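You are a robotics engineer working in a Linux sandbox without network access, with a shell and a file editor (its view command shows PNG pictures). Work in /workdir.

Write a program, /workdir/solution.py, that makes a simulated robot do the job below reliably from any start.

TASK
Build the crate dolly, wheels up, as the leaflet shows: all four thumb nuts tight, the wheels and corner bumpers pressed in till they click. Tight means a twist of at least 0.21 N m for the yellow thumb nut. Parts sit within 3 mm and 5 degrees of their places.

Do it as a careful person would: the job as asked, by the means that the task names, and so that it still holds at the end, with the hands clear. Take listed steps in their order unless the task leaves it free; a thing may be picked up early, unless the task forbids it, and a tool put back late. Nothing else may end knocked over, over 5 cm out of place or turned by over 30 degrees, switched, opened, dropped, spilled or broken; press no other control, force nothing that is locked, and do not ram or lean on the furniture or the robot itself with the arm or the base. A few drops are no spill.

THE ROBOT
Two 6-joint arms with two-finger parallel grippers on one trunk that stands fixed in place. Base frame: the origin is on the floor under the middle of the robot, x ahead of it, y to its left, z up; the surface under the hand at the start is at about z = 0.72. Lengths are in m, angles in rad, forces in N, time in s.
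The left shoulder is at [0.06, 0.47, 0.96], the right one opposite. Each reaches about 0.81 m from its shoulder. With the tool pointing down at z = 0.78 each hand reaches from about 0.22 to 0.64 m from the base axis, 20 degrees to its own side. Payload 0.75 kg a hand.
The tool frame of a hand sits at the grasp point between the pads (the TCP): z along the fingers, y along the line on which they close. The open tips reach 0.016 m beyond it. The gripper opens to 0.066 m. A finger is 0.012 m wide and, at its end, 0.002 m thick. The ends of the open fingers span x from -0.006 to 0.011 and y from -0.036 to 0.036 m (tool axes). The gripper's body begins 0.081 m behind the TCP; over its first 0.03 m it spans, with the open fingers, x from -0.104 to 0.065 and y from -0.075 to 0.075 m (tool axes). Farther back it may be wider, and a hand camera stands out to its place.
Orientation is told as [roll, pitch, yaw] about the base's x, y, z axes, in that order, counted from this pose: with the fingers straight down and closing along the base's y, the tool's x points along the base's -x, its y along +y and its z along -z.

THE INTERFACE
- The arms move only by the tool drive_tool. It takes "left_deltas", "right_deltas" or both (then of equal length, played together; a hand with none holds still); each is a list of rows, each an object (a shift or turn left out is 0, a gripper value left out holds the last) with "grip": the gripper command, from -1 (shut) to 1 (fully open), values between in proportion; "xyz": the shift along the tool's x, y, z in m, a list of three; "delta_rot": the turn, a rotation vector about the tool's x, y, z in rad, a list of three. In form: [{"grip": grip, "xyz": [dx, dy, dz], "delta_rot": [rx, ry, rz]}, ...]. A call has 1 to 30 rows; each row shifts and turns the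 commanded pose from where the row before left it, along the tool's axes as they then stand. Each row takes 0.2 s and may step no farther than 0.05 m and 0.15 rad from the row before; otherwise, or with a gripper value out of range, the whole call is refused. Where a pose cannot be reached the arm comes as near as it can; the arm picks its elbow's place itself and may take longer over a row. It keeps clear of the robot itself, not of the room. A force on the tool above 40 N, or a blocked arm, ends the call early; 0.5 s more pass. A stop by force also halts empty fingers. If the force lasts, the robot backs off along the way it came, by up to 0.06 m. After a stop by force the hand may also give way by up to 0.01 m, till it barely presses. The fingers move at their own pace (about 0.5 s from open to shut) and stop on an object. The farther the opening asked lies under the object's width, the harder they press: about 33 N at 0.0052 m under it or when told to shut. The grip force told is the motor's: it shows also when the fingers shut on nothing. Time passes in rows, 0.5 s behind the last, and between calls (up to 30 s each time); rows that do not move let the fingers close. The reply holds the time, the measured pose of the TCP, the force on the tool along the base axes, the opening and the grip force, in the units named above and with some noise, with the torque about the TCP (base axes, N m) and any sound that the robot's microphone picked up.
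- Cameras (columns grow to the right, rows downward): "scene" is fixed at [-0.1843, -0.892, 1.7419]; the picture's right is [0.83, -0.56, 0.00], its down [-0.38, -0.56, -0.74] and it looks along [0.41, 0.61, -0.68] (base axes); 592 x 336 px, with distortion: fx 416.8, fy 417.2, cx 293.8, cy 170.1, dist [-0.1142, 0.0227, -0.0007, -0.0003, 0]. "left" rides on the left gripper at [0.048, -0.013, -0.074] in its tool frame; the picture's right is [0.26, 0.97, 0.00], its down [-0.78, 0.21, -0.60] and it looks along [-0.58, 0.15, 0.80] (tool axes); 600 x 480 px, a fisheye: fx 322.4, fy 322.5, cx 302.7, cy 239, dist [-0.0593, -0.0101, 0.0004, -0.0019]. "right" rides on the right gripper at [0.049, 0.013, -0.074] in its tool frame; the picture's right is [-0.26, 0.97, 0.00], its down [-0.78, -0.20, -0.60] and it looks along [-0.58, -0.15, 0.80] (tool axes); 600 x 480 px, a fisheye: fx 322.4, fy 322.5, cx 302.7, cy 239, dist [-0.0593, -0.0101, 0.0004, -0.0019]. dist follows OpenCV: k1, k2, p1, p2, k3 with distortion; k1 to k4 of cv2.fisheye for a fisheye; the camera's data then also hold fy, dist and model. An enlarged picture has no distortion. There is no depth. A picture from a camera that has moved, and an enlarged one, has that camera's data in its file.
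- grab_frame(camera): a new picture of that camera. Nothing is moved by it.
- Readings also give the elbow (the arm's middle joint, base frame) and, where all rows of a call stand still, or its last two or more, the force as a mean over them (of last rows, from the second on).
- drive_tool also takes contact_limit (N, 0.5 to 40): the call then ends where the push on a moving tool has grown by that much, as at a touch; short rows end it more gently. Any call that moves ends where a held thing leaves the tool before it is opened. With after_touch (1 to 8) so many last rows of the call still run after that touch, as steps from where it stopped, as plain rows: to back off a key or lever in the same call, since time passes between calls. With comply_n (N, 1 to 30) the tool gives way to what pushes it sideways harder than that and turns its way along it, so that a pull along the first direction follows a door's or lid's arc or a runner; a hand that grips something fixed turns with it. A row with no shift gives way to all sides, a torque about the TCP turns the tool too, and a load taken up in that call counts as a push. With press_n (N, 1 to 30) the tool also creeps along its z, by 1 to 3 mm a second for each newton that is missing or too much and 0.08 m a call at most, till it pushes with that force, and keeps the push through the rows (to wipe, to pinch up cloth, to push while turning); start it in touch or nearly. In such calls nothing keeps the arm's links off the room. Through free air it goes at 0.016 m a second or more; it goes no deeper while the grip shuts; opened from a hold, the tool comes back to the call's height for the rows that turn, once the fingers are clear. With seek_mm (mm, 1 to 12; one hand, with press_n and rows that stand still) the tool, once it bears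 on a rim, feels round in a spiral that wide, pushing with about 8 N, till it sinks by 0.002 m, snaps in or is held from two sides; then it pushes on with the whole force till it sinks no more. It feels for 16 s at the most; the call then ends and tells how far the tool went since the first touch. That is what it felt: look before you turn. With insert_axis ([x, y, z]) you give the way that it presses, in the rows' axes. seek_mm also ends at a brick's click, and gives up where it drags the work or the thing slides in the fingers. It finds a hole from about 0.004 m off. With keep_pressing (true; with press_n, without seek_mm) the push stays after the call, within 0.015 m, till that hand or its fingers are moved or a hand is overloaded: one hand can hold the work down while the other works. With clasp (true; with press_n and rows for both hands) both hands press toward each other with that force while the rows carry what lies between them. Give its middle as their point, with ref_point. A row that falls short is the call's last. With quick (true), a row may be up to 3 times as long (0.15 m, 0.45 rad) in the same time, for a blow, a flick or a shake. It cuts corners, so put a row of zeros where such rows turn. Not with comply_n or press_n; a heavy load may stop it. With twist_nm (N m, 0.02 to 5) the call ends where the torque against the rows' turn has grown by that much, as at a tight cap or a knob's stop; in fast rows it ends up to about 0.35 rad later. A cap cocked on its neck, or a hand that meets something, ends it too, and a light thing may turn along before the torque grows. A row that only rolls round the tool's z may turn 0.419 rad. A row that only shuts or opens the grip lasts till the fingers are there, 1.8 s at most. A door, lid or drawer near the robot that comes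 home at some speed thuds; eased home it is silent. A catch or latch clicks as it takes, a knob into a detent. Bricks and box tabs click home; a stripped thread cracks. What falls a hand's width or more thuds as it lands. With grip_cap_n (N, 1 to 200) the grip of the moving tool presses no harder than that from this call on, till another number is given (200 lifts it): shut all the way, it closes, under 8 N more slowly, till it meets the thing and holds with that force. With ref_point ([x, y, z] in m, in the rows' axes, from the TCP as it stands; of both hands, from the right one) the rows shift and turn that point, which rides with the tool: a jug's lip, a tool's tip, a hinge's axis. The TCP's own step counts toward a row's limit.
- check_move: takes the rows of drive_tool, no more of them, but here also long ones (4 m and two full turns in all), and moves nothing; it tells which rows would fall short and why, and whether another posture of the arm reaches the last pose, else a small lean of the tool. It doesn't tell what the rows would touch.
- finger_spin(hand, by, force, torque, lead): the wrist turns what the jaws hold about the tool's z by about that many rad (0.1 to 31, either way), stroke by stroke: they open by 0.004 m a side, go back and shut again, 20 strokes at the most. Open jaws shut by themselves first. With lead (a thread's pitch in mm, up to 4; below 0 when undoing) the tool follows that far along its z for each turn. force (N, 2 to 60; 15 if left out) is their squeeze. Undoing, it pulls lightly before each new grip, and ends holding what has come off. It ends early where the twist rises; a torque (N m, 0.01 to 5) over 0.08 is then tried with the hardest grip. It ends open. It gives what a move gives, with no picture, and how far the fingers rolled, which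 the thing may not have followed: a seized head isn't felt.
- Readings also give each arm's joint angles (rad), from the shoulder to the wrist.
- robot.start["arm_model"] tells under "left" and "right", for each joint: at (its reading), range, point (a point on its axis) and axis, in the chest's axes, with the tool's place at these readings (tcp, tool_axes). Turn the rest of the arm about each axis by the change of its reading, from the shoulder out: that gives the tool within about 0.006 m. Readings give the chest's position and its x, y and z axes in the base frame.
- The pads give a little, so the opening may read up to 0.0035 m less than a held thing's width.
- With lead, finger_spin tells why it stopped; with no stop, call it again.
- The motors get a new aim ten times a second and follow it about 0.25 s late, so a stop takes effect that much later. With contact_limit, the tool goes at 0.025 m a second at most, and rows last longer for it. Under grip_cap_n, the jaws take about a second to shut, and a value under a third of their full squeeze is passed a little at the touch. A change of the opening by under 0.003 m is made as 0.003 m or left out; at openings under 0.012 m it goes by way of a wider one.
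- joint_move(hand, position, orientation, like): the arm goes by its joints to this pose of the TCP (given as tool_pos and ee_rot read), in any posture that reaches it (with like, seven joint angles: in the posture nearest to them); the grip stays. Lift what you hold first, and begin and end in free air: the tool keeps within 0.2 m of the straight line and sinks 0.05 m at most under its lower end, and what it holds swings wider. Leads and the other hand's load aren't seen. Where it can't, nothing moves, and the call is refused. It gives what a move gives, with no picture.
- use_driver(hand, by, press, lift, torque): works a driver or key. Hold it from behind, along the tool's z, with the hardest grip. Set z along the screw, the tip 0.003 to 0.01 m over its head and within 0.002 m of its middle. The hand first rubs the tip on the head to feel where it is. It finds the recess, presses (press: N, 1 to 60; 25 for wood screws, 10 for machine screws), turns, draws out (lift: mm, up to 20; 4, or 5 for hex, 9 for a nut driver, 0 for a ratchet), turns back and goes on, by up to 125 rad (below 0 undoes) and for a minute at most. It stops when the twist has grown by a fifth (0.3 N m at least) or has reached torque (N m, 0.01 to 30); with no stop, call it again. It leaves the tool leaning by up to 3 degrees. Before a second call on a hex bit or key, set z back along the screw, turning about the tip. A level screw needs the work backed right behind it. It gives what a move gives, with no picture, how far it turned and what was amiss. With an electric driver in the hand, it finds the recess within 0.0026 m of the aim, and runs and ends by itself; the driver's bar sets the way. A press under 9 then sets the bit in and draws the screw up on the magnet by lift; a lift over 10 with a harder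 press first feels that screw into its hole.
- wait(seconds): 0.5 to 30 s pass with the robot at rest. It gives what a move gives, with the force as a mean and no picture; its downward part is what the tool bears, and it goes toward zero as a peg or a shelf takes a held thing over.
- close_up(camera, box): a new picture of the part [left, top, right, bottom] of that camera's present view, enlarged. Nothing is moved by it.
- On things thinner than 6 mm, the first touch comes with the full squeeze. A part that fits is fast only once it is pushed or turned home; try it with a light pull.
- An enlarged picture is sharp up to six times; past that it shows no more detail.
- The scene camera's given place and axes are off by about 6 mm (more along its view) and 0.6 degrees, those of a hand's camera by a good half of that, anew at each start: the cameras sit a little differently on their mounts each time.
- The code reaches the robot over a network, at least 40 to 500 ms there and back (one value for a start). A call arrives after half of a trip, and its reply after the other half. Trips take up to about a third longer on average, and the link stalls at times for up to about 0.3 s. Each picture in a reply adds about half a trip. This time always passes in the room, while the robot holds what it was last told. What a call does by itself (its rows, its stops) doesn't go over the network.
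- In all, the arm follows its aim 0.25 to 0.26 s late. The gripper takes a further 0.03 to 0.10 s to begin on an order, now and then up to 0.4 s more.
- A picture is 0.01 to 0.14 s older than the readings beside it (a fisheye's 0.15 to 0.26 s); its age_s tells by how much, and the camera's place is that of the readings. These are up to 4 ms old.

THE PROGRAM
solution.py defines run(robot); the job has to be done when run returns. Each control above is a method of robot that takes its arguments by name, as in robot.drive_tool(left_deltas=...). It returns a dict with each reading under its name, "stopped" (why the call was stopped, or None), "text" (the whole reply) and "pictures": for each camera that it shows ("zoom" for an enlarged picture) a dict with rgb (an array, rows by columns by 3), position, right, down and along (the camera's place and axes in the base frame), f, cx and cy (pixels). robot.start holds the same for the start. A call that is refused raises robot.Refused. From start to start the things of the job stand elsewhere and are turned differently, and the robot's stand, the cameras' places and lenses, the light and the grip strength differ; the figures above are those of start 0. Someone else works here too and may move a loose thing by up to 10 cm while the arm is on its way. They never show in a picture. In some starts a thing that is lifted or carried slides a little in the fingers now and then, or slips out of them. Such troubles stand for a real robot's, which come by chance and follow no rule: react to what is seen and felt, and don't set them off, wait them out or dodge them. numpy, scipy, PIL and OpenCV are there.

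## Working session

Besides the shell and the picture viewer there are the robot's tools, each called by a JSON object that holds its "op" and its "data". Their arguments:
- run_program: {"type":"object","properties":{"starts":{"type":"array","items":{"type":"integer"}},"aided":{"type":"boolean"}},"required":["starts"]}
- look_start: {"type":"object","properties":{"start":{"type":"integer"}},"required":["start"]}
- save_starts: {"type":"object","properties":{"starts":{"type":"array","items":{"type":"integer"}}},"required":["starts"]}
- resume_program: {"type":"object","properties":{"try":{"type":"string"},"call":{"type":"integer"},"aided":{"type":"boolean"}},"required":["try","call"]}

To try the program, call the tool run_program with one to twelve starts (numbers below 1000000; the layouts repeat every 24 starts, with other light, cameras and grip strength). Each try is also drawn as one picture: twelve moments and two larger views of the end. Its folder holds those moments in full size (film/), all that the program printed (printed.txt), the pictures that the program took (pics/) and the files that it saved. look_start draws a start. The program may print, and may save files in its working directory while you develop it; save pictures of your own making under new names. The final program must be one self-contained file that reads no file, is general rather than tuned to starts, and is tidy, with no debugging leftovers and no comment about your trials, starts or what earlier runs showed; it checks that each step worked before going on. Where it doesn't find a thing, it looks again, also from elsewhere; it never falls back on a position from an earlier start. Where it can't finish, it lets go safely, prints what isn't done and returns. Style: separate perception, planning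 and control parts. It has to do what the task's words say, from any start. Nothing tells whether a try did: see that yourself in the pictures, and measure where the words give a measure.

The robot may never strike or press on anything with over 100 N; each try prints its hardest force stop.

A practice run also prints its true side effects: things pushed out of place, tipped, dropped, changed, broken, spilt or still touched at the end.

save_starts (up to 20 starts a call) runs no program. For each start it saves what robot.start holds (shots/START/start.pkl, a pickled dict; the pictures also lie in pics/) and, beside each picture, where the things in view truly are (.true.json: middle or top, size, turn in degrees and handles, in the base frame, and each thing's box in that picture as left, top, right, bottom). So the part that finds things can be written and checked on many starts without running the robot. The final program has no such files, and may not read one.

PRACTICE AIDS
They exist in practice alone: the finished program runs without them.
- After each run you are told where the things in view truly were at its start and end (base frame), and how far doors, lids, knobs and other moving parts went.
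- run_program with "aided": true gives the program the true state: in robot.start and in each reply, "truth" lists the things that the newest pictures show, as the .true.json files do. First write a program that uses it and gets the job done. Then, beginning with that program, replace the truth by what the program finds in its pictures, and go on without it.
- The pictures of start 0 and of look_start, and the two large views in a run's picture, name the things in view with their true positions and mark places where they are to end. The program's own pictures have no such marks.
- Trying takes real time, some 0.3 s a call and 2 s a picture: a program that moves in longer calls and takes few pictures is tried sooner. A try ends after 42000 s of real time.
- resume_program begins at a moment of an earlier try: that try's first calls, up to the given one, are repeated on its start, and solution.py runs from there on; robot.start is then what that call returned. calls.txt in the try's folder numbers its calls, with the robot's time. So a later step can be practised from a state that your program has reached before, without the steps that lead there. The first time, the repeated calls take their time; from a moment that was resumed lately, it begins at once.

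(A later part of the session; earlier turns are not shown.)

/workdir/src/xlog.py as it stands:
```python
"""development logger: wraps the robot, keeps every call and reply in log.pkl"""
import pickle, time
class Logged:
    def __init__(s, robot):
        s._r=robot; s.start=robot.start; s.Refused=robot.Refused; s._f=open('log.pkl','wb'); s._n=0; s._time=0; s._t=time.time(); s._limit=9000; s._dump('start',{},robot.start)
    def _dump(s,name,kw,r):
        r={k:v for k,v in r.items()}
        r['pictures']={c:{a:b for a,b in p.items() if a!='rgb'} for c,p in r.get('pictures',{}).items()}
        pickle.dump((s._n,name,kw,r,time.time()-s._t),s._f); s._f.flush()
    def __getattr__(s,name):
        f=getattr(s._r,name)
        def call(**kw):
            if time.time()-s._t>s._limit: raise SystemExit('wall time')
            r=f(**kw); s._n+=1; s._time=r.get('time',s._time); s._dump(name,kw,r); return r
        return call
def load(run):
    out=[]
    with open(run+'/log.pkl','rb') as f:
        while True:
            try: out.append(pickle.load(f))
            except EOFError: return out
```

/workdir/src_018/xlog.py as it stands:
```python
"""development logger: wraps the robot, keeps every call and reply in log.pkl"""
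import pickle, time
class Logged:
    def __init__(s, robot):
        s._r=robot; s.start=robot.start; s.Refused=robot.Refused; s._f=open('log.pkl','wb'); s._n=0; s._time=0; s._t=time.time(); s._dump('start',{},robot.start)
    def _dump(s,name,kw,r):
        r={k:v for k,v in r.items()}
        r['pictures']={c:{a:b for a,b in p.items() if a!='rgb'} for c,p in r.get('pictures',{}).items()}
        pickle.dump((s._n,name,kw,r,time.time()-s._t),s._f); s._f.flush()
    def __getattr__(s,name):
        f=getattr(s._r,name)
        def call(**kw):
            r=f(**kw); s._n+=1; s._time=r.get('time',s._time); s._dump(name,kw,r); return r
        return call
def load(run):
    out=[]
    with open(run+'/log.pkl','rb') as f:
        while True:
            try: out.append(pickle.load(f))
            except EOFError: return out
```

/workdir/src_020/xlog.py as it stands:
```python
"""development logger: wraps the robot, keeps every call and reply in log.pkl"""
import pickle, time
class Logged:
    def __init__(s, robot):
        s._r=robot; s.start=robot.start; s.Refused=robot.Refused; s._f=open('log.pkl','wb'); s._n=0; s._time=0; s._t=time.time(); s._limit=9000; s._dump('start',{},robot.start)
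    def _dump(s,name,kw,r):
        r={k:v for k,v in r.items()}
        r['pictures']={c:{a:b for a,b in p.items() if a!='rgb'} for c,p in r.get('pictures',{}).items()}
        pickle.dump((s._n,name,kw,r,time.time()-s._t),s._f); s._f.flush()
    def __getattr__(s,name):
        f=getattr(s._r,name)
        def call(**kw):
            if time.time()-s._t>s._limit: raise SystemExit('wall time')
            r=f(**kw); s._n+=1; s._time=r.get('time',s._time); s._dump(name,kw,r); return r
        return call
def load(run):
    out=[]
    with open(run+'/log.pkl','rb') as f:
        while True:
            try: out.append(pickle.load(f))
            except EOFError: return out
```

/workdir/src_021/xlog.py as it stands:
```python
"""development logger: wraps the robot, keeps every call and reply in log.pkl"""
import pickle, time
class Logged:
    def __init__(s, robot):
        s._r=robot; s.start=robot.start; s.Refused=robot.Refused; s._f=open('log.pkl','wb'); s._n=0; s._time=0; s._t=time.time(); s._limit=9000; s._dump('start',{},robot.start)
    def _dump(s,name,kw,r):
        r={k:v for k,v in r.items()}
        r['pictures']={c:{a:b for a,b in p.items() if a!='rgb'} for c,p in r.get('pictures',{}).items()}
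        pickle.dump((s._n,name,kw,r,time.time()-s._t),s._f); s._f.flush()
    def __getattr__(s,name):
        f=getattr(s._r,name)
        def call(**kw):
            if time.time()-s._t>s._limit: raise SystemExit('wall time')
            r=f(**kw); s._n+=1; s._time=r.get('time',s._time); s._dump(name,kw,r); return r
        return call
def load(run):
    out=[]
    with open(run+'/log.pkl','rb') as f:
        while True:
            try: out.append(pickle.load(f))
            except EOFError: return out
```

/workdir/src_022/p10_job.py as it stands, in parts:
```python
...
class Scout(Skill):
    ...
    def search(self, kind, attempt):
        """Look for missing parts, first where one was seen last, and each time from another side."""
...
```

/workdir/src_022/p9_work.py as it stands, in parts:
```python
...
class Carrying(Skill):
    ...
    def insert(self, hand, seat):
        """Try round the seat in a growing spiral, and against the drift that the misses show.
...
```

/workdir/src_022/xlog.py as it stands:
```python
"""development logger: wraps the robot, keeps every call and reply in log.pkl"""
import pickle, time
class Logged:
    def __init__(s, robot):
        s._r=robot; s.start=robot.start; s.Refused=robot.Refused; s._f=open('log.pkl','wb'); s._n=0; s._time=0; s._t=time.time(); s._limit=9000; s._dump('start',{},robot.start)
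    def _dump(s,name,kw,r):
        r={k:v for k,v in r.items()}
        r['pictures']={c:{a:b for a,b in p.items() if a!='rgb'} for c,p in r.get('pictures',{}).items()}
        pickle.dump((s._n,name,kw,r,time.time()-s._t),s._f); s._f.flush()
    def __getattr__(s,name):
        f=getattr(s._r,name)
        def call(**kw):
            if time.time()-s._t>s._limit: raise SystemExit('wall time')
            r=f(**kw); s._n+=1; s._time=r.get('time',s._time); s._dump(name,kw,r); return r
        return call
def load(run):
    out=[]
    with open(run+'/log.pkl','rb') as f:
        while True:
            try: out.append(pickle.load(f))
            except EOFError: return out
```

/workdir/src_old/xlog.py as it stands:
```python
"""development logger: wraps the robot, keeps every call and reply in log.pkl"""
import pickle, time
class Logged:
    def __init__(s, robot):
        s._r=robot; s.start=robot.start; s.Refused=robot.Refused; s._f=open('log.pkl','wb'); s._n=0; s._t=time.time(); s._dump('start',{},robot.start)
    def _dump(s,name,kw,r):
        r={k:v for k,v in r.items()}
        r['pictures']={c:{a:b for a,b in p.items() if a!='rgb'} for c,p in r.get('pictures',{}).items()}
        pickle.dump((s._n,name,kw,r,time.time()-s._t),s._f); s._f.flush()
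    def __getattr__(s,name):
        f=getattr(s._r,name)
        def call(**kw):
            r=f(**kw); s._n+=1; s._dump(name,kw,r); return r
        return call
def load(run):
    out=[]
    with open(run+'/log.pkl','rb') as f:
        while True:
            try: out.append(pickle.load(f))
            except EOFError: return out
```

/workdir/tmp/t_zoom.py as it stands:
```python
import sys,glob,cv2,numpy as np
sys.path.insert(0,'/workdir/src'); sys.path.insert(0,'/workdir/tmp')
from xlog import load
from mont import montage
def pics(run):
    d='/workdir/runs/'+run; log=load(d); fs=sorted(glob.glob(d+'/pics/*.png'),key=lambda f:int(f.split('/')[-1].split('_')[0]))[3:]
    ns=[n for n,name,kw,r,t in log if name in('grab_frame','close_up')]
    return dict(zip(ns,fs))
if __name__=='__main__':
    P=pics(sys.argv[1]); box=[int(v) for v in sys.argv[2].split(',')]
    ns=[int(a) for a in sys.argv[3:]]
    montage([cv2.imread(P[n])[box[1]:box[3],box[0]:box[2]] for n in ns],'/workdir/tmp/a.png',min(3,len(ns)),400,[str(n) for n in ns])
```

```bash
cd /workdir; awk '$1>=735 && $1<=802' runs/022_start64/x.txt | grep -v "anchor mat" | cut -c1-150;  awk '$1>=1070 && $1<=1140' runs/022_start64/x.txt | grep -v "anchor mat" | cut -c1-150
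```

```text
735   turn 0.98 lag 3 twist 0.02 [-2.6 -5.5  7.1] 28.20 [2.7 1.2 4.5]
736   turn 1.28 lag 5 twist 0.05 [ 2.9  4.3 10.1] 28.20 [2.3 0.9 4.2]
737   turn 1.58 lag 5 twist 0.01 [3.7 4.7 7.7] 28.20 [2.  0.5 4.2]
738   turn 1.88 lag 3 twist -0.02 [1.3 1.4 5.2] 28.20 [1.9 0.7 4.1]
739   turn 2.18 lag 1 twist 0.03 [-0.4  0.6  5.2] 28.20 [1.7 0.5 4.1]
740   turn 2.48 lag 15 twist 0.20 [3.4 4.5 7.3] 28.20 [1.4 0.3 3.9]
741   anchor deck 0.51 1004 [ -2.2   0.8  -1.3  -0.5 -11.8  -5.1] 
741   turned 6.33
742   turn 2.56 lag 19 twist 0.14 [7.1 9.8 0.3] 28.20 [-0.2  0.9  3.3]
743   turn 2.64 lag 28 twist 0.26 [ 9.4 11.2  0.2] 28.20 [-0.4  0.8  3.2]
744   anchor deck 0.56 941 [-0.3  0.3  0.  -1.1  0.5  0.7] 
744   turned 5.76
745   turn 2.70 lag 26 twist 0.27 [4.2 3.3 1.1] 28.20 [-0.7  1.   3.1]
746   anchor deck 0.59 927 [ 0.1  0.2  0.  -0.8  4.4  0. ] 
746   turned 5.33
750   anchor deck 0.75 939 [ 0.8 -0.1 -0.2  0.5  8.1 -0. ] 
750   refit nut 0.66 105 [ 0.1 -0.  -0.9  1.9 -8.8 -0.7]
750   verify nut near right [0.2 0.8 9. ]
754   on nut 28.60 [-0.6 -0.7 -1.2  1.4  0.6  0.7]
755   turn -2.62 lag 5 twist -0.03 [-4.4 -4.9 12.4] 28.30 [ 0.4 -0.3  1.7]
756   turn -2.54 lag 36 twist 0.36 [-1.9 -1.9 10.4] 28.20 [ 0.4 -0.2  2. ]
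757   anchor deck 0.64 972 [ -2.    0.6  -3.   -7.4 -26.   -3.6] doubt 8
757   turned 18.90
758   turn -2.46 lag 45 twist 0.25 [5.  6.3 8. ] 28.20 [-1.8  0.5  0.2]
759   anchor deck 0.68 1006 [  0.2   0.3   0.    3.  -15.   -0.6] 
759   turned 20.97
760   turn -2.38 lag 40 twist 0.31 [7.8 7.4 3. ] 28.20 [-1.2  0.1  0.2]
761   anchor deck 0.66 1030 [ -0.3   0.6  -0.4   0.1  -7.4 -13.5] 
761   turned 34.61
762   turn -2.30 lag 49 twist 0.41 [ 0.5 -0.7 17.2] 28.20 [-1.8  0.6  0.3]
763   anchor deck 0.64 1086 [ 0.5  0.2 -0.2 -0.4 -3.7 -4.5] 
763   turned 39.15
764   turn -2.22 lag 34 twist 0.33 [-1.9 -4.7 17.5] 28.50 [-1.6  0.7  1.6]
765   anchor deck 0.61 1132 [ 0.5  0.  -0.2  0.7 -2.7 -2.7] 
765   turned 41.89
766   turn -2.14 lag 32 twist 0.32 [ 2.3  0.5 15.9] 28.80 [-1.3  0.7  2.9]
767   anchor deck 0.60 1208 [ 0.1 -0.1 -0.1  0.4 -3.2 -0.4] 
767   turned 42.27
768   turn -2.06 lag 33 twist 0.29 [ 4.3  3.5 10. ] 28.90 [-0.9  0.6  3.2]
769   anchor deck 0.59 1221 [-0.2  0.1 -0.   0.4 -0.7  0.8] 
769   turned 41.49
770   turn -1.98 lag 31 twist 0.25 [5.4 8.9 4.4] 28.80 [-0.5  0.7  3.4]
771   anchor deck 0.60 1230 [ 0.5 -0.2  0.  -0.2 -2.9  0. ] 
771   turned 41.56
772   turn -1.90 lag 15 twist 0.10 [3.  6.5 3.3] 28.40 [0.6 0.4 4. ]
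773   turn -1.82 lag 13 twist 0.16 [2.9 4.8 2.5] 28.10 [1.4 0.3 3.7]
774   turn -1.52 lag 40 twist 0.36 [1.4 3.5 2.1] 28.70 [ 3.2 -1.6  2.6]
775   anchor deck 0.49 1235 [ 1.5 -0.1  1.9 -6.1 30.4  3.5] doubt 8
775   turned 18.66
776   turn -1.44 lag 23 twist 0.24 [-2.8 -1.7  5.8] 27.90 [ 5.4 -2.9  3.7]
777   anchor deck 0.54 1205 [-0.2 -0.9 -0.1  1.5  7.8 -7.9] 
777   turned 30.55
778   turn -1.36 lag 40 twist 0.36 [ 2.   7.9 10.2] 27.70 [ 6.1 -4.4  3.6]
779   anchor deck 0.58 1184 [-0.4 -0.2  0.1 -1.  -0.  -2.1] 
779   turned 32.17
780   turn -1.28 lag 47 twist 0.31 [ 5.3 12.1  6. ] 27.70 [ 6.8 -5.6  4. ]
781   anchor deck 0.59 1120 [-0.5 -0.2 -0.   0.2 -1.5 -1.1] 
781   turned 33.09
782   turn -1.20 lag -2 twist 0.00 [ 7.1 13.6  1.4] 25.50 [ 6.1 -3.8  3.5]
783   turn -1.12 lag 19 twist 0.14 [3.8 8.7 0.4] 24.90 [ 6.4 -3.9  3.4]
784 STOP ['stopped in row 4 (right hand): the held thing left the tool; the commanded pose is now the measured one']
786 TROUBLE stopped in row 4 (right hand): the held thing left the tool; the commanded pose is now the measured one
786 CHECKPOINT t=1358 cpu=79
786 STEP fasten right nut near right cost 1.0
787 go right 20 [329.7 -65.1 826.1] lean 2 q [  9.7   6.3  14.3   0.2  11.1 -26.4] miss [-0.5  0.3 -2.7  1.1 -3.  -1.2]
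788   anchor deck 0.71 1005 [  3.3 -16.9   1.4  -0.5  17.2  93.4] doubt 8
788   refit nut 0.78 72 [-0.8 -0.4  0.3  1.2 -0.2  0.1]
788   verify nut near right [0.9 1.1 1.2]
790   anchor deck 0.76 996 [-1.5 -0.8 -0.   1.1  3.2  6.8] 
790   refit nut 0.65 91 [-0.  -0.2 -0.5  2.7 -0.9 -0.5]
790   verify nut near right [0.2 0.6 2.9]
794   on nut 28.90 [-0.3  0.9  0.5  4.7 -2.  -1. ]
795   turn -2.62 lag 19 twist 0.10 [ 1.3  0.4 10.9] 28.80 [0.2 0.4 1.7]
796   turn -2.32 lag 27 twist 0.36 [-0.9 -1.   7. ] 28.10 [ 4.8 -2.7  3.5]
797   anchor deck 0.61 1112 [ -4.8   4.2  -3.2  -6.3 -17.4 -89.2] doubt 4
797   turned 103.86
800   anchor deck 0.68 1109 [ 0.9  0.5  2.3  4.  15.8  3.4] 
800   refit nut 0.79 87 [-0.   0.   0.   2.9 -0.4 -0.1]
800   verify nut near right [0.1 0.6 3. ]
800 CHECKPOINT t=1380 cpu=81
800 STEP carry left nut [-111.4  500.6   -6.5] grip 1 cost 1.2 to near left
1071   refit wheel 0.70 279 [ 0.1 -0.   0.8  0.7 -0.8 -1.1]
1075   at grip [-0.8 -0.3  0.5 -1.5  1.9  3.8]
1076   gripped 48.70 30.00
1079 go left 16 [341.6 127.3 847.7] lean 49 q [-12.2   4.7  19.3  11.    9.6 -19. ] miss [ 1.6 -0.8  0.7 -1.3 -5.1 -5.9]
1080   anchor deck 0.62 941 [  0.5   0.3   0.4 -12.8  -2.5  -6.7] 
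1080   refit wheel 0.62 294 [ 0.5  0.1 -0.2 -0.3 -4.2 -4.5]
1082   anchor deck 0.63 912 [-0.3  0.2 -0.2 -0.  -0.2 -0.4] 
1082   refit wheel 0.62 294 [-0.  -0.   0.   0.1  0.5  0.2]
1086   lined up [-0.2  0.  -0.6  0.9  1.6 -3. ]
1087   lower 28.50 lag -0.72 [-0.8 -0.1  2.5]
1088   lower 20.63 lag -0.24 [-0.4 -1.   3.3]
1089   lower 12.75 lag -0.01 [-0.8  1.1  3.3]
1090   lower 4.87 lag 1.09 [-1.8  4.4  4.8]
1091   lower -3.00 lag 3.40 [-5.2 10.2 10.9]
1092   anchor deck 0.54 724 [ -0.9  -0.9   0.9  -7.7  -1.1 -10.1] 
1092   refit wheel 0.64 195 [0.2 0.1 0.  1.  0.1 3. ]
1092   down [0.8 0.1 8.9] [-5.2 10.2 10.9]
1095   anchor deck 0.49 1112 [ 1.3  0.5  0.4 -2.6  0.5  0.8] 
1095   refit wheel 0.66 194 [-0.5  0.2  0.3 -1.1 -3.8  6.4]
1095   verify wheel near left [0.6 0.3 7.5]
1095 CHECKPOINT t=1886 cpu=104
1095 STEP fasten left wheel near left cost 0.0
1097 go left 17 [352.8 127.3 849.9] lean 4 q [-8.5  4.3 16.9 -0.4  9.3 -3.1] miss [-1.4 -1.2 -1.4  1.2  2.1 -3.2]
1098   anchor deck 0.61 881 [-0.8  0.6  0.6  0.8  4.8  9. ] 
1098   refit wheel 0.65 124 [ 0.3 -0.  -0.1 -1.3 -6.9 -1. ]
1098   verify wheel near left [ 0.3 -0.1  7. ]
1102   press 10 [ 3.8 -5.9 13.7] [0.3 0.1 0. ] miss [-0.2 -0.2 -1.3  2.1  3.  -1.4] 0
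1103   press 17 [ 1.6 -3.3 17.2] [ 0.1 -0.1  0. ] miss [ 1.9 -0.1 -0.6 -3.5  1.4  9.2] 0
1104   press 23 [ 2.2 -1.7 22. ] [ 0.4  0.1 -0. ] miss [ 2.8 -0.4 -0.3 -4.8  1.  12.1] 0
1105   press 28 [ 1.6 -1.7 26.7] [0.3 0.  0. ] miss [ 2.8 -0.4 -0.2 -4.8  1.  12.1] 0
1106   press 32 [ 1.2 -0.8 28.8] [ 0.3 -0.1  0. ] miss [ 2.8 -0.4 -0.2 -4.9  1.  14.1] 0
1107   press 36 [ 3.5 -2.6 29.8] [ 0.4  0.  -0. ] miss [ 2.9 -0.5 -0.2 -8.7  4.4 13.7] 0
1109 TROUBLE the near left wheel has not clicked
1109 CHECKPOINT t=1910 cpu=105
1109 STEP fasten left wheel near left cost 1.0
1110 go left 4 [353.4 128.6 849.9] lean 4 q [-8.6  4.4 16.9 -0.2  9.4 -5.1] miss [ 0.2 -1.4  0.6 -5.9 -0.   2.1]
1111   anchor deck 0.60 974 [-0.6 -0.3  0.3  2.2  1.7  2.9] 
1111   refit wheel 0.67 133 [ 0.7  0.2 -0.4 -0.4 -8.1  2.4]
1111   verify wheel near left [ 0.7 -0.4  8.5]
1114   press 10 [ 0.2  1.3 12.3] [-0.  -0.1  0. ] miss [-0.  -0.  -1.2 -2.2  3.9 -4.5] 0
1115   press 17 [ 1.8 -2.6 17.7] [ 0.2 -0.1 -0.1] miss [ 1.8 -0.2 -0.3 -3.9 -0.9 -1.6] 0
1116   press 23 [ 0.8 -0.8 21.9] [ 0.2 -0.3 -0.1] miss [ 2.8 -0.2  0.3 -3.1 -4.6  2.5] 0
1117   press 28 [ 1.1  0.9 24.3] [ 0.2 -0.1 -0. ] miss [ 2.9 -0.3  0.3 -5.  -3.9  2.4] 0
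1118   press 32 [ 4.  -4.2 29. ] [ 0.4 -0.  -0. ] miss [ 2.9 -0.4  0.3 -5.4 -4.9  4.4] 0
1119   press 36 [ 3.8 -1.5 29.7] [ 0.3 -0.2 -0. ] miss [ 2.9 -0.4  0.3 -5.4 -4.9  4.4] 0
1121 TROUBLE the near left wheel has not clicked
1121 CHECKPOINT t=1926 cpu=105
1121 STEP fasten left wheel near left cost 2.0
1122 go left 4 [352.7 127.1 850.1] lean 4 q [-8.5  4.3 16.9 -0.4  9.4 -3.3] miss [-0.3 -0.5 -0.9  1.   1.7 -4.5]
1123   anchor deck 0.64 881 [-0.2  0.3  0.  -0.9  3.3  2.2] 
1123   refit wheel 0.67 128 [ 0.5 -0.  -0.4 -1.5 -7.7 -1.5]
1123   verify wheel near left [ 0.5 -0.3  8. ]
1129   press 10 [ 3.7 -4.5 15. ] [0.4 0.1 0. ] miss [-0.4  1.5 -2.5  3.9  1.8  2.5] 0
1130   press 17 [ 2.2 -1.5 20.9] [ 0.1 -0.2  0. ] miss [ 2.3  1.6 -1.3 -2.8  2.  15.1] 0
1131   press 23 [ 1.7 -2.4 22.5] [ 0.2 -0.1  0. ] miss [ 2.5  1.5 -1.1 -2.   1.4 16.2] 0
1132   press 28 [ 3.9 -5.7 28.3] [ 0.6  0.1 -0. ] miss [ 2.5  1.5 -1.1 -2.   1.4 16.2] 0
1133   press 32 [ 4.3 -4.8 29.8] [ 0.5  0.  -0.1] miss [ 2.6  1.5 -1.  -2.   1.4 16.2] 0
1134   press 36 [ 3.6 -4.6 32.1] [ 0.6 -0.  -0.1] miss [ 2.6  1.4 -1.  -2.   1.4 16.2] 0
1136 TROUBLE the near left wheel has not clicked
1136 CHECKPOINT t=1947 cpu=106
1136 STEP carry right bumper [   8.2 -450.7   -7.3] grip 0 cost 0.0 to far right
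1138 go left 15 [305.  500.  955.7] lean 0 q [ 1.3 -3.1 22.5 -0.3 11.9  0.7] miss [ 3.2  0.2  1.2 -0.6 -3.2  1.8]
1139 go right 12 [ 503.7 -431.4  784.7] lean 0 q [ 0.9  5.8 17.  -0.2  8.6  9.7] miss [-0.  -1.9 -0.8  1.4 -3.8  3.4]
1140   refit bumper 0.95 75 [-0.4  1.  -0.1  1.   0.7 -0.1]
```

```bash
cd /workdir/tmp; cat > t_pr.py <<'EOF'
import sys,glob,re
sys.path.insert(0,'/workdir/src')
from xlog import load
for d in sorted(glob.glob(f'/workdir/runs/{sys.argv[1]}_start*')):
    L=[l for l in open(d+'/x.txt')]; out=[]; cur=None
    for l in L:
        s=l.split()
        if len(s)>4 and s[1]=='STEP' and s[2]=='fasten' and s[4]!='nut': cur=[s[3][0]+':'+s[4][0]+s[5][0]+s[6][0],[]]; out.append(cur)
        if len(s)>3 and s[1]=='press':
            f=[float(x) for x in re.search(r'\[(.*?)\]',l).group(1).split()]
            cur[1].append((f[2],s[-1]))
    heard=[(n,r.get('heard')) for n,name,kw,r,t in load(d) if r.get('heard')]
    print(d[-2:],' '.join('%s %s%s'%(n,'/'.join('%.0f'%f for f,c in p[-2:]),'' if p and p[-1][1]=='1' else '!') for n,p in out))
    print('     ',' '.join('%d:%s'%(n,str(h)[:14]) for n,h in heard))
EOF
python3 t_pr.py 022
```

```text
60 r:wfr 12/16 r:wnr 14/16 l:wfl 19/19 l:wnl 16/21 r:bfr 20/22 l:bfl 18/19 l:bnl 20/23 r:bnr 13/17
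      836:snap 873:snap 912:snap 949:snap 983:snap 1022:snap 1088:snap 1136:snap
61 
      
62 r:wfr 14/18 l:wfl 12/17 r:wnr 20/22 l:wnl 16/21 l:bfl 14/18 r:bfr 18/20 l:bnl 17/21 r:bnr 14/20
      836:snap 875:snap 944:snap 984:snap 1028:snap 1089:snap 1227:snap 1260:snap
63 r:wfr 18/23 l:wfl 19/20 r:wnr 15 l:wnl 13/17 r:bfr 17/19 l:bfl 18/21 r:bnr 16/19 l:bnl 16/18
      866:snap 913:snap 952:snap 998:snap 1042:snap 1084:snap 1155:snap 1194:snap
64 r:wfr 18/22 r:wnr 14/21 l:wfl 19/23 l:wnl 29/30! l:wnl 29/30! l:wnl 30/32! r:bfr 19/23 l:bfl 19/20 r:bnr 17/19 l:bnl 17/20
      988:snap 1026:snap 1064:snap 1096:snap 1175:snap 1217:snap 1282:snap 1323:snap
65 r:wfr 12/15 l:wfl 17/24 r:wnr 15/23 l:wnl 14/20 r:bfr 13/14 l:bfl 18/20 r:bnr 13/16 l:bnl 18/22
      825:snap 866:snap 902:snap 939:snap 998:snap 1036:snap 1101:snap 1135:snap
66 r:wfr 9/17 l:wfl 12/15 r:wnr 17/19 l:wnl 15/21 l:bfl 16/17 r:bfr 19/22 l:bnl 15/20 r:bnr 13/17
      852:snap 888:snap 960:snap 995:snap 1036:snap 1117:snap 1184:snap 1231:snap
67 r:wfr 18/22 l:wfl 12/18 l:wnl 16/23 r:wnr 13/16 r:bfr 14/18 l:bfl 15/19 l:bnl 18/20 r:bnr 19/20
      1005:snap 1047:snap 1124:snap 1168:snap 1266:snap 1318:snap 1388:snap 1427:snap
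68 
      
69 r:wfr 15/20 r:wnr 18/23 l:wfl 15/21 l:wnl 20/24 l:bfl 17/18 r:bfr 18/21 l:bnl 15/14 r:bnr 19/18
      907:snap 942:snap 982:snap 1026:snap 1062:snap 1126:snap 1191:snap 1238:snap
70 r:wfr 13/20 l:wfl 15/20
      1074:snap 1114:snap
71 l:wfl 17/20 r:wfr 14/19 r:wnr 19/21 l:wnl 15/19 r:bfr 14/18 l:bnl 16/21 r:bnr 15/20
      978:snap 1018:snap 1061:snap 1106:snap 1136:snap 1177:snap 1247:snap 1306:snap
```

```bash
cd /workdir; for s in 62 65 66 67 69 63 71; do echo "== $s"; grep -E "TROUBLE|OVERTURNED|SWUNG|STEP carry.*(bumper|\()" runs/022_start$s/x.txt | cut -c1-150; done
```

```text
== 62
64 STEP carry left brace [-135.1 -171.9   10. ] grip 9 cost 9.8 to ('deck', array([-12.,  40.,   4.]))
986 STEP carry left bumper [ 80.2 480.8  -8. ] grip 7 cost 1.1 to far left
1030 STEP carry right bumper [-104.5 -382.7    0.8] grip 8 cost 1.4 to far right
1044   SWUNG [  2.7  -2.    1.   14.8 271.9  -1.9]
1045 TROUBLE the bumper has slid too far in the hand
1052 STEP carry right bumper [  64.9 -279.8   -0.1] grip 3 cost 1.7 to far right
1122 STEP carry left bumper [163.1 315.8  -1.1] grip 8 cost 2.8 to near left
1140   SWUNG [  4.3   1.7  -0.  -16.5 293.6  -0.3]
1191 TROUBLE the near left bumper does not go on
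1198 STEP carry left bumper [-140.6  164.7   -0.8] grip 0 cost 1.0 to near left
1229 STEP carry right bumper [ 203.6 -353.    -6.1] grip 6 cost 6.9 to near right
== 65
791 TROUBLE the wheel lies otherwise than it seemed
941 STEP carry left bumper [149.8 341.6   0. ] grip 0 cost 0.0 to far left
955   SWUNG [  -0.2    0.3    0.2    0.7 -220.1    0.1]
956 TROUBLE the bumper has slid too far in the hand
964 STEP carry right bumper [  -7.7 -414.9   -1.1] grip 0 cost 0.0 to far right
1000 STEP carry left bumper [ 58.6 275.5   0.2] grip 1 cost 0.1 to far left
1066 STEP carry right bumper [ -74.2 -452.3   -6.4] grip 7 cost 1.3 to near right
1103 STEP carry left bumper [-174.1  445.8   -6.9] grip 7 cost 1.5 to near left
== 66
64 STEP carry left nut [-194.   135.8   -6.5] grip 0 cost 0.0 to ('mat', array([-60., 385.,   0.]))
80 STEP carry left brace [-135.2 -172.4   10. ] grip 4 cost 3.8 to ('deck', array([-12.,  40.,   4.]))
997 STEP carry left bumper [ -9.2 369.7  -0.5] grip 7 cost 0.3 to far left
1038 STEP carry right bumper [  42.9 -428.8   -4. ] grip 8 cost 1.7 to far right
1056   SWUNG [  3.1  -1.8   0.8  15.1 306.1  -0.4]
1057 TROUBLE the bumper has slid too far in the hand
1065 STEP carry right bumper [  21.2 -278.6   -0.6] grip 4 cost 3.5 to far right
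1152 STEP carry left bumper [ 87.  387.8  -0.4] grip 0 cost 1.0 to near left
1186 STEP carry right bumper [ 126.9 -441.1   -7.7] grip 8 cost 4.2 to near right
== 67
63 STEP carry right brace [-135.2  172.5    9.7] grip 4 cost 3.3 to ('deck', array([-12., -40.,   4.]))
243 TROUBLE the fork is no longer there
278   OVERTURNED nut [ 474.4 -404.4  725.7] 1.00
278 TROUBLE the nut lies otherwise than it seemed
787 STEP carry right nut [ -65.3 -325.7   21. ] grip 20 cost 19.0 to ('mat', array([-110. , -338. ,   14.7]))
791   OVERTURNED nut [ 474.7 -405.   744.8] -1.00
791 TROUBLE the nut lies otherwise than it seemed
1170 STEP carry right bumper [   4.9 -421.7   -1.9] grip 1 cost 0.2 to far right
1206   SWUNG [  -8.3    0.5    0.4   -2.9 -521.6    1.5]
1207 TROUBLE the bumper has slid too far in the hand
1217 STEP carry right bumper [ 148.6 -213.6   -2.2] grip 3 cost 1.3 to far right
1230   SWUNG [  -3.1   -0.7    4.3   -0.6 -150.5   -0.6]
1268 STEP carry left bumper [149.9 387.7  -0.3] grip 4 cost 2.2 to far left
1348 STEP carry left bumper [-63.4 505.5  -5.8] grip 0 cost 1.0 to near left
1390 STEP carry right bumper [ 173.3 -454.9   -7.1] grip 3 cost 2.7 to near right
== 69
68 STEP carry left wheel [-189.7  188.8   13. ] grip 19 cost 2.3 to ('mat', array([140., 385.,  19.]))
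84 STEP carry left brace [-135.2  172.4    9.9] grip 2 cost 3.4 to ('deck', array([-12.,  90.,   4.]))
102 STEP carry left nut [-196.5  245.1   -7.2] grip 0 cost 0.3 to ('mat', array([ 60., 385.,   0.]))
120 STEP carry left fork [-55.2 257.9   0.4] grip 0 cost 1.0 to ('mat', array([-140.,  385.,    0.]))
1028 STEP carry left bumper [-42.2 361.4   0. ] grip 0 cost 0.0 to far left
1064 STEP carry right bumper [  53.8 -412.6    1.2] grip 0 cost 0.0 to far right
1079   SWUNG [  -2.2   -0.3    1.    -0.5 -246.7    0.1]
1080 TROUBLE the bumper has slid too far in the hand
1088 STEP carry right bumper [ 100.4 -165.1   -0. ] grip 1 cost 0.1 to far right
1156 STEP carry left bumper [ 66.3 336.5  -0.3] grip 0 cost 1.0 to near left
1193 STEP carry right bumper [ 182.6 -409.7   -3.1] grip 3 cost 2.1 to near right
1199   OVERTURNED bumper [ 668.6 -436.7  723.1] 0.99
1199 TROUBLE the bumper lies otherwise than it seemed
1199 STEP carry right bumper [ 186.2 -409.2   18.4] grip 20 cost 17.9 to ('mat', array([-102.6, -337.4,   18. ]))
1202   OVERTURNED bumper [ 672.9 -436.3  742.3] -0.98
1202 TROUBLE the bumper lies otherwise than it seemed
1202 STEP carry right bumper [ 182.5 -409.3   -3.7] grip 8 cost 2.6 to near right
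1215   SWUNG [  2.7  -1.3   5.6  12.8 280.4   0.5]
== 63
65 STEP carry right brace [-135.2 -172.2    9.6] grip 5 cost 2.3 to ('mat', array([   0., -385.,    0.]))
115 STEP carry right brace [   3.3 -386.7    0.5] grip 0 cost 8.4 to ('deck', array([-12., -40.,   4.]))
1000 STEP carry left bumper [-120.1  470.    -6.3] grip 7 cost 0.3 to far left
1005   OVERTURNED bumper [376.1 489.3 719.9] 1.00
1005 TROUBLE the bumper lies otherwise than it seemed
1005 STEP carry right bumper [  22.  -456.8   -9.2] grip 7 cost 0.3 to far right
1012   OVERTURNED bumper [ 516.5 -435.6  719.6] 1.00
1012 TROUBLE the bumper lies otherwise than it seemed
1012 STEP carry right bumper [ -46.2 -450.2   -9.1] grip 2 cost 0.7 to far right
1044 STEP carry left bumper [175.3 356.2  -2.3] grip 6 cost 4.2 to far left
1119 STEP carry right bumper [  20.2 -455.    14.5] grip 23 cost 19.0 to ('mat', array([-102.6, -337.4,   18. ]))
1123   OVERTURNED bumper [ 518.  -434.8  741.3] -1.00
1123 TROUBLE the bumper lies otherwise than it seemed
1123 STEP carry right bumper [  21.3 -454.9   -6. ] grip 0 cost 1.0 to near right
1157 STEP carry left bumper [-119.9  470.1   15.1] grip 23 cost 19.7 to ('mat', array([-102.6,  337.4,   18. ]))
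1161   OVERTURNED bumper [377.2 488.1 742.1] -1.00
1161 TROUBLE the bumper lies otherwise than it seemed
1161 STEP carry left bumper [-119.5  469.7   -5. ] grip 1 cost 1.2 to near left
1172   SWUNG [  -1.4    0.6    2.6   -2.9 -242.7    0.3]
== 71
74 STEP carry left brace [-135.3  172.8    9.4] grip 2 cost 4.0 to ('deck', array([-12.,  90.,   4.]))
95 STEP carry left nut [-78.7 256.5  -0.2] grip 0 cost 0.7 to ('mat', array([-20., 385.,   0.]))
113 STEP carry left fork [ 72.7 258.5  -0.1] grip 0 cost 3.9 to ('mat', array([-140.,  330.,    0.]))
797 TROUBLE the near left nut does not go on
948 TROUBLE the wheel lies otherwise than it seemed
1108 STEP carry left bumper [-27.8 321.8  -1.3] grip 0 cost 0.0 to far left
1141 STEP carry right bumper [  36.1 -453.5   -8.3] grip 1 cost 0.2 to far right
1208 STEP carry left bumper [158.9 391.5  -2.4] grip 7 cost 1.5 to near left
1249 STEP carry right bumper [ 174.2 -448.    -6.2] grip 2 cost 1.6 to near right
1266   SWUNG [  -2.6   -0.7    2.5    3.6 -159.    -1.1]
```

```bash
cd /workdir; p(){ echo "== $1"; awk -v a=$2 -v b=$3 '$1>=a && $1<=b' runs/022_start$1/x.txt | grep -v "anchor mat" | cut -c1-140; }; p 62 1030 1045; p 65 941 956; p 66 1038 1057; p 69 1064 1080
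```

```text
== 62
1030 CHECKPOINT t=1593 cpu=93
1030 STEP carry right bumper [-104.5 -382.7    0.8] grip 8 cost 1.4 to far right
1032 go left 18 [305.  500.  955.7] lean 0 q [ 1.  -3.  22.4 -0.3 11.6  1.6] miss [-0.7  1.5  2.4  0.3 -5.9  1.3]
1033 go right 12 [ 453.3 -355.   791.1] lean 24 q [ 2.4  7.2 14.8  0.6 13.8  2.5] miss [ 0.5 -0.5  2.7 -4.9  2.7 -1.9]
1034   refit bumper 0.79 73 [ 0.6 -0.6  0.1  0.3 -0.2 -1.2]
1036   refit bumper 0.82 84 [ 0.1 -0.1 -0.1  0.1 -0.2  0.6]
1040   at grip [-0.6 -0.   1.   0.6  2.   2.4]
1041   gripped 32.00 31.60
1043 go right 19 [ 610.5 -191.7  803.8] lean 24 q [ 3.5 10.   8.8  3.7 11.3 20.9] miss [ 1.2 -0.7  0.9 -2.2  0.  -3.7]
1044   anchor deck 0.57 1036 [ 1.6  4.4  3.5  3.1 -1.8  1.7] 
1044   refit bumper 0.41 63 [-0.3  0.1 -0.9 -9.  -1.6  0.9]
1044   refit bumper 0.44 64 [-0.4  0.2 -1.3 14.5 -7.1  0.5]
1044   refit bumper 0.56 64 [-1.9  0.1 -0.4 24.4  6.2  8.3]
1044   refit bumper 0.49 65 [-1.2 -1.1  0.1 -5.5  8.   5.7]
1044   refit bumper 0.44 63 [  -0.5   -1.6    1.1 -118.9   28.9    5.2]
1044   refit bumper 0.20 62 [ -0.5  -2.6   0.4 -42.6   9.4   1. ]
1044   refit bumper 0.12 66 [  0.6   0.9  -2.1 -83.9  17.1  -0.5]
1044   refit bumper 0.44 63 [  0.1   0.   -0.5 101.5 -24.4  -4.5]
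1044   refit bumper 0.49 68 [-1.2  0.9 -0.4 41.8 -0.9  3.5]
1044   refit bumper 0.37 67 [  0.6   2.3   1.7  46.9 -12.8  -0.7]
1044   refit bumper 0.21 64 [  0.4   1.5  -0.4  59.5 -13.2  -3.8]
1044   refit bumper 0.17 63 [  0.5   1.5   2.1  69.9 -16.9  -4.1]
1044   SWUNG [  2.7  -2.    1.   14.8 271.9  -1.9]
1045 TROUBLE the bumper has slid too far in the hand
1045 CHECKPOINT t=1620 cpu=95
== 65
941 CHECKPOINT t=1424 cpu=83
941 STEP carry left bumper [149.8 341.6   0. ] grip 0 cost 0.0 to far left
943 go left 24 [594.6 307.2 791.7] lean 0 q [-2.9  9.1 10.3  0.  12.3 21.3] miss [ 3.3 -2.  -0.6  0.4 -0.8 -1.5]
945   anchor deck 0.57 779 [ 1.5 -1.   1.8 -4.1 -1.6 -2.7] 
945   refit bumper 0.92 74 [-0.  -0.2 -1.2  1.1  1.3  3.1]
947   anchor deck 0.60 595 [-0.6 -0.4  0.1  0.4  2.8  1.5] 
947   refit bumper 0.81 93 [ 0.2  0.2 -0.9  1.8  1.3 -1.8]
951   at grip [ 1.1 -0.4  0.5 -3.2 -3.4 -0.1]
952   gripped 30.80 29.50
954 go left 12 [519.  179.2 806.9] lean 2 q [-5.6  8.6 10.7 -0.2 12.7 11.2] miss [ 0.5  1.7 -2.9  7.9  9.   3.6]
955   anchor deck 0.66 399 [ 1.2  1.9  0.7 -5.4 -5.2 -1.1] 
955   refit bumper 0.39 63 [-0.1  0.6 -0.7 20.1 -2.7 -0.5]
955   refit bumper 0.46 63 [   0.4    2.1   -0.4 -219.9    6.     6.5]
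955   refit bumper 0.37 63 [  -0.3    0.6    0.8 -139.2    6.1    4.7]
955   refit bumper 0.24 63 [ -0.1  -2.4   0.4 -65.5   0.9   1.9]
955   refit bumper 0.23 57 [ -0.2  -5.9   1.6 -55.4   1.9   1.7]
955   refit bumper 0.11 56 [ 0.3 -2.   3.5 10.9 -0.9 -0. ]
955   refit bumper 0.14 71 [ 0.1 -2.2 -0.2 23.4 -1.9 -1.6]
955   refit bumper 0.40 66 [ 0.4  2.5 -0.1 59.7 -3.7 -1.8]
955   refit bumper 0.41 63 [-0.6  1.5 -1.3 19.3  4.3 -0.4]
955   refit bumper 0.49 72 [  0.5   1.9  -0.2 -46.2  -3.2   1.8]
955   refit bumper 0.43 68 [ 0.4  2.3 -1.  45.4 -4.6 -0.6]
955   refit bumper 0.39 60 [-0.1 -0.8 -4.9 -0.9 -0.2  0. ]
955   SWUNG [  -0.2    0.3    0.2    0.7 -220.1    0.1]
956 TROUBLE the bumper has slid too far in the hand
956 CHECKPOINT t=1448 cpu=85
== 66
1038 CHECKPOINT t=2046 cpu=97
1038 STEP carry right bumper [  42.9 -428.8   -4. ] grip 8 cost 1.7 to far right
1040 go left 17 [305.  500.  955.7] lean 0 q [ 1.2 -3.1 22.5 -0.3 12.1  0.9] miss [-1.   1.  -1.2 -0.1  5.  -1.9]
1041 go right 15 [ 594.6 -347.8  786.8] lean 15 q [  2.9   9.2  10.3  -2.   13.1 -11.3] miss [ 1.1 -0.3  0.4 -4.5  1.9  6.6]
1042   anchor deck 0.53 148 [  6.9  -0.1  -2.9   1.3 -13.9  20.1] 
1042   refit bumper 0.91 73 [ -0.2  -0.2   0.9  49.  -31.3  -4.8]
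1044   anchor deck 0.73 66 [ 0.8  0.8  0.5 -0.7 -7.5 10.8] 
1044   refit bumper 0.92 82 [ 0.1  0.1  0.5 15.3 13.3  0.2]
1048   at grip [-0.5 -0.1  0.2 -4.1  2.2 -0. ]
1049   gripped 31.60 29.20
1052 go right 35 [ 612.8 -132.8  804.6] lean 24 q [ 4.4 10.4  7.8  3.6 10.6 24.6] miss [-1.4  3.2  1.6  2.   0.1 -2.5]
1054   anchor deck 0.56 947 [  0.6   3.1   0.6   1.7  10.1 -16.5] doubt 2
1054   refit bumper 0.45 61 [ -0.1   0.1  -1.2 -35.4  15.9   1.2]
1056   anchor deck 0.55 856 [-0.7  0.1 -0.6 -2.7  9.2 -2.1] 
1056   refit bumper 0.43 62 [-0.   0.  -0.1 -4.  -2.2 -0.5]
1056   refit bumper 0.42 62 [ -0.1  -0.   -0.2 -14.4   3.5   0. ]
1056   refit bumper 0.63 59 [ -1.8   0.   -0.   55.4 -16.3   6.4]
1056   refit bumper 0.55 59 [ -2.1  -1.3  -0.5 -44.   34.9   8.9]
1056   refit bumper 0.40 60 [ -1.5  -2.8   1.3 -97.7  53.3   3.4]
1056   refit bumper 0.22 56 [ -0.7  -2.1  -2.5 -95.1  49.9   1.6]
1056   refit bumper 0.18 62 [ -0.1  -1.5  -2.3 -94.6  48.3  -1.1]
1056   refit bumper 0.45 62 [ -0.9   0.8   0.3 -75.2  53.5   7.1]
1056   refit bumper 0.55 67 [ -0.2   2.   -0.2  35.9 -10.4   1.9]
1056   refit bumper 0.39 61 [  1.7   3.    1.5  75.8 -44.   -2.3]
1056   refit bumper 0.27 57 [  1.8   2.3  -1.9 108.5 -63.6  -5.3]
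1056   refit bumper 0.18 60 [  1.3   2.6   1.2  72.7 -38.8  -3.2]
1056   SWUNG [  3.1  -1.8   0.8  15.1 306.1  -0.4]
1057 TROUBLE the bumper has slid too far in the hand
1057 CHECKPOINT t=2088 cpu=99
== 69
1064 CHECKPOINT t=1569 cpu=102
1064 STEP carry right bumper [  53.8 -412.6    1.2] grip 0 cost 0.0 to far right
1066 go left 16 [305.  500.  955.7] lean 0 q [ 1.2 -3.  22.4  0.2 11.4  1. ] miss [-2.9 -2.3 -0.   1.2 -0.1  2.5]
1067 go right 13 [ 540.6 -435.8  792.6] lean 1 q [  0.6   6.7  14.8   0.2   9.7 -12.4] miss [ 1.8  0.  -0.2  0.1 -0.8  2.4]
1068   refit bumper 0.92 79 [-0.  -1.  -0.9 -5.  -1.3  3.2]
1070   refit bumper 0.91 93 [-0.2 -0.2  0.3 -4.  -2.1 -0.2]
1075   at grip [ 0.4  0.2  0.9  2.6 -0.8  3.5]
1076   gripped 31.00 33.20
1078 go right 11 [ 512.9 -193.6  805.8] lean 2 q [  5.3   8.2  11.4   0.5  11.8 -10.4] miss [ 1.3 -3.  -0.1 -2.   6.3 -2.8]
1079   anchor deck 0.71 434 [ 0.3  1.1  1.3 -4.9 -1.  -0.3] 
1079   refit bumper 0.39 62 [ 0.   0.2 -1.1 75.4  2.3 -2.3]
1079   refit bumper 0.46 66 [  0.2  -0.4  -1.4 246.5   5.   -8.4]
1079   refit bumper 0.33 61 [ -0.2   0.6  -0.  135.7   4.9  -4.8]
1079   refit bumper 0.21 58 [ -0.4   3.2  -1.2 153.9   4.1  -6. ]
1079   refit bumper 0.09 65 [ 0.2  1.5  1.4 34.1 -4.   1.4]
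1079   refit bumper 0.11 56 [  0.    3.2   3.7 -56.1  -0.9   1.9]
1079   refit bumper 0.14 76 [ -0.1   2.3   0.7 -50.5  -0.5   1.6]
1079   refit bumper 0.45 62 [  0.1  -0.9  -0.5 -14.3  -0.    0.5]
1079   refit bumper 0.43 63 [ -0.6   0.   -1.3 -16.1   3.9   0. ]
1079   refit bumper 0.47 64 [ 0.2 -0.3 -0.1 65.4 -2.3 -3.1]
1079   refit bumper 0.46 71 [  0.3  -0.9  -0.4 -44.5  -2.6   2.2]
1079   refit bumper 0.37 70 [  -0.3   -2.3    0.3 -116.    -0.3    3.2]
1079   SWUNG [  -2.2   -0.3    1.    -0.5 -246.7    0.1]
1080 TROUBLE the bumper has slid too far in the hand
1080 CHECKPOINT t=1595 cpu=104
```

```bash
cd /workdir/tmp; cat > t_load.py <<'EOF'
from off import *
ims=[]
for a in sys.argv[1:]:
    run,c=a.split(':'); P=pics(run); im=cv2.imread(P[int(c)])
    im=(255*(im/255.)**0.55).astype(np.uint8)
    im=cv2.resize(im[90:330,180:420],(500,500),interpolation=cv2.INTER_CUBIC); cv2.putText(im,a[-7:],(10,30),0,1,(0,255,255),2); ims.append(im)
while len(ims)%3: ims.append(ims[0]*0)
cv2.imwrite('a.png',np.vstack([np.hstack(ims[k:k+3]) for k in range(0,len(ims),3)]))
EOF
python3 t_load.py 022_start62:1044 022_start65:955 022_start66:1054 022_start69:1079 022_start65:947 022_start69:1070
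```

```text
(no output)
```

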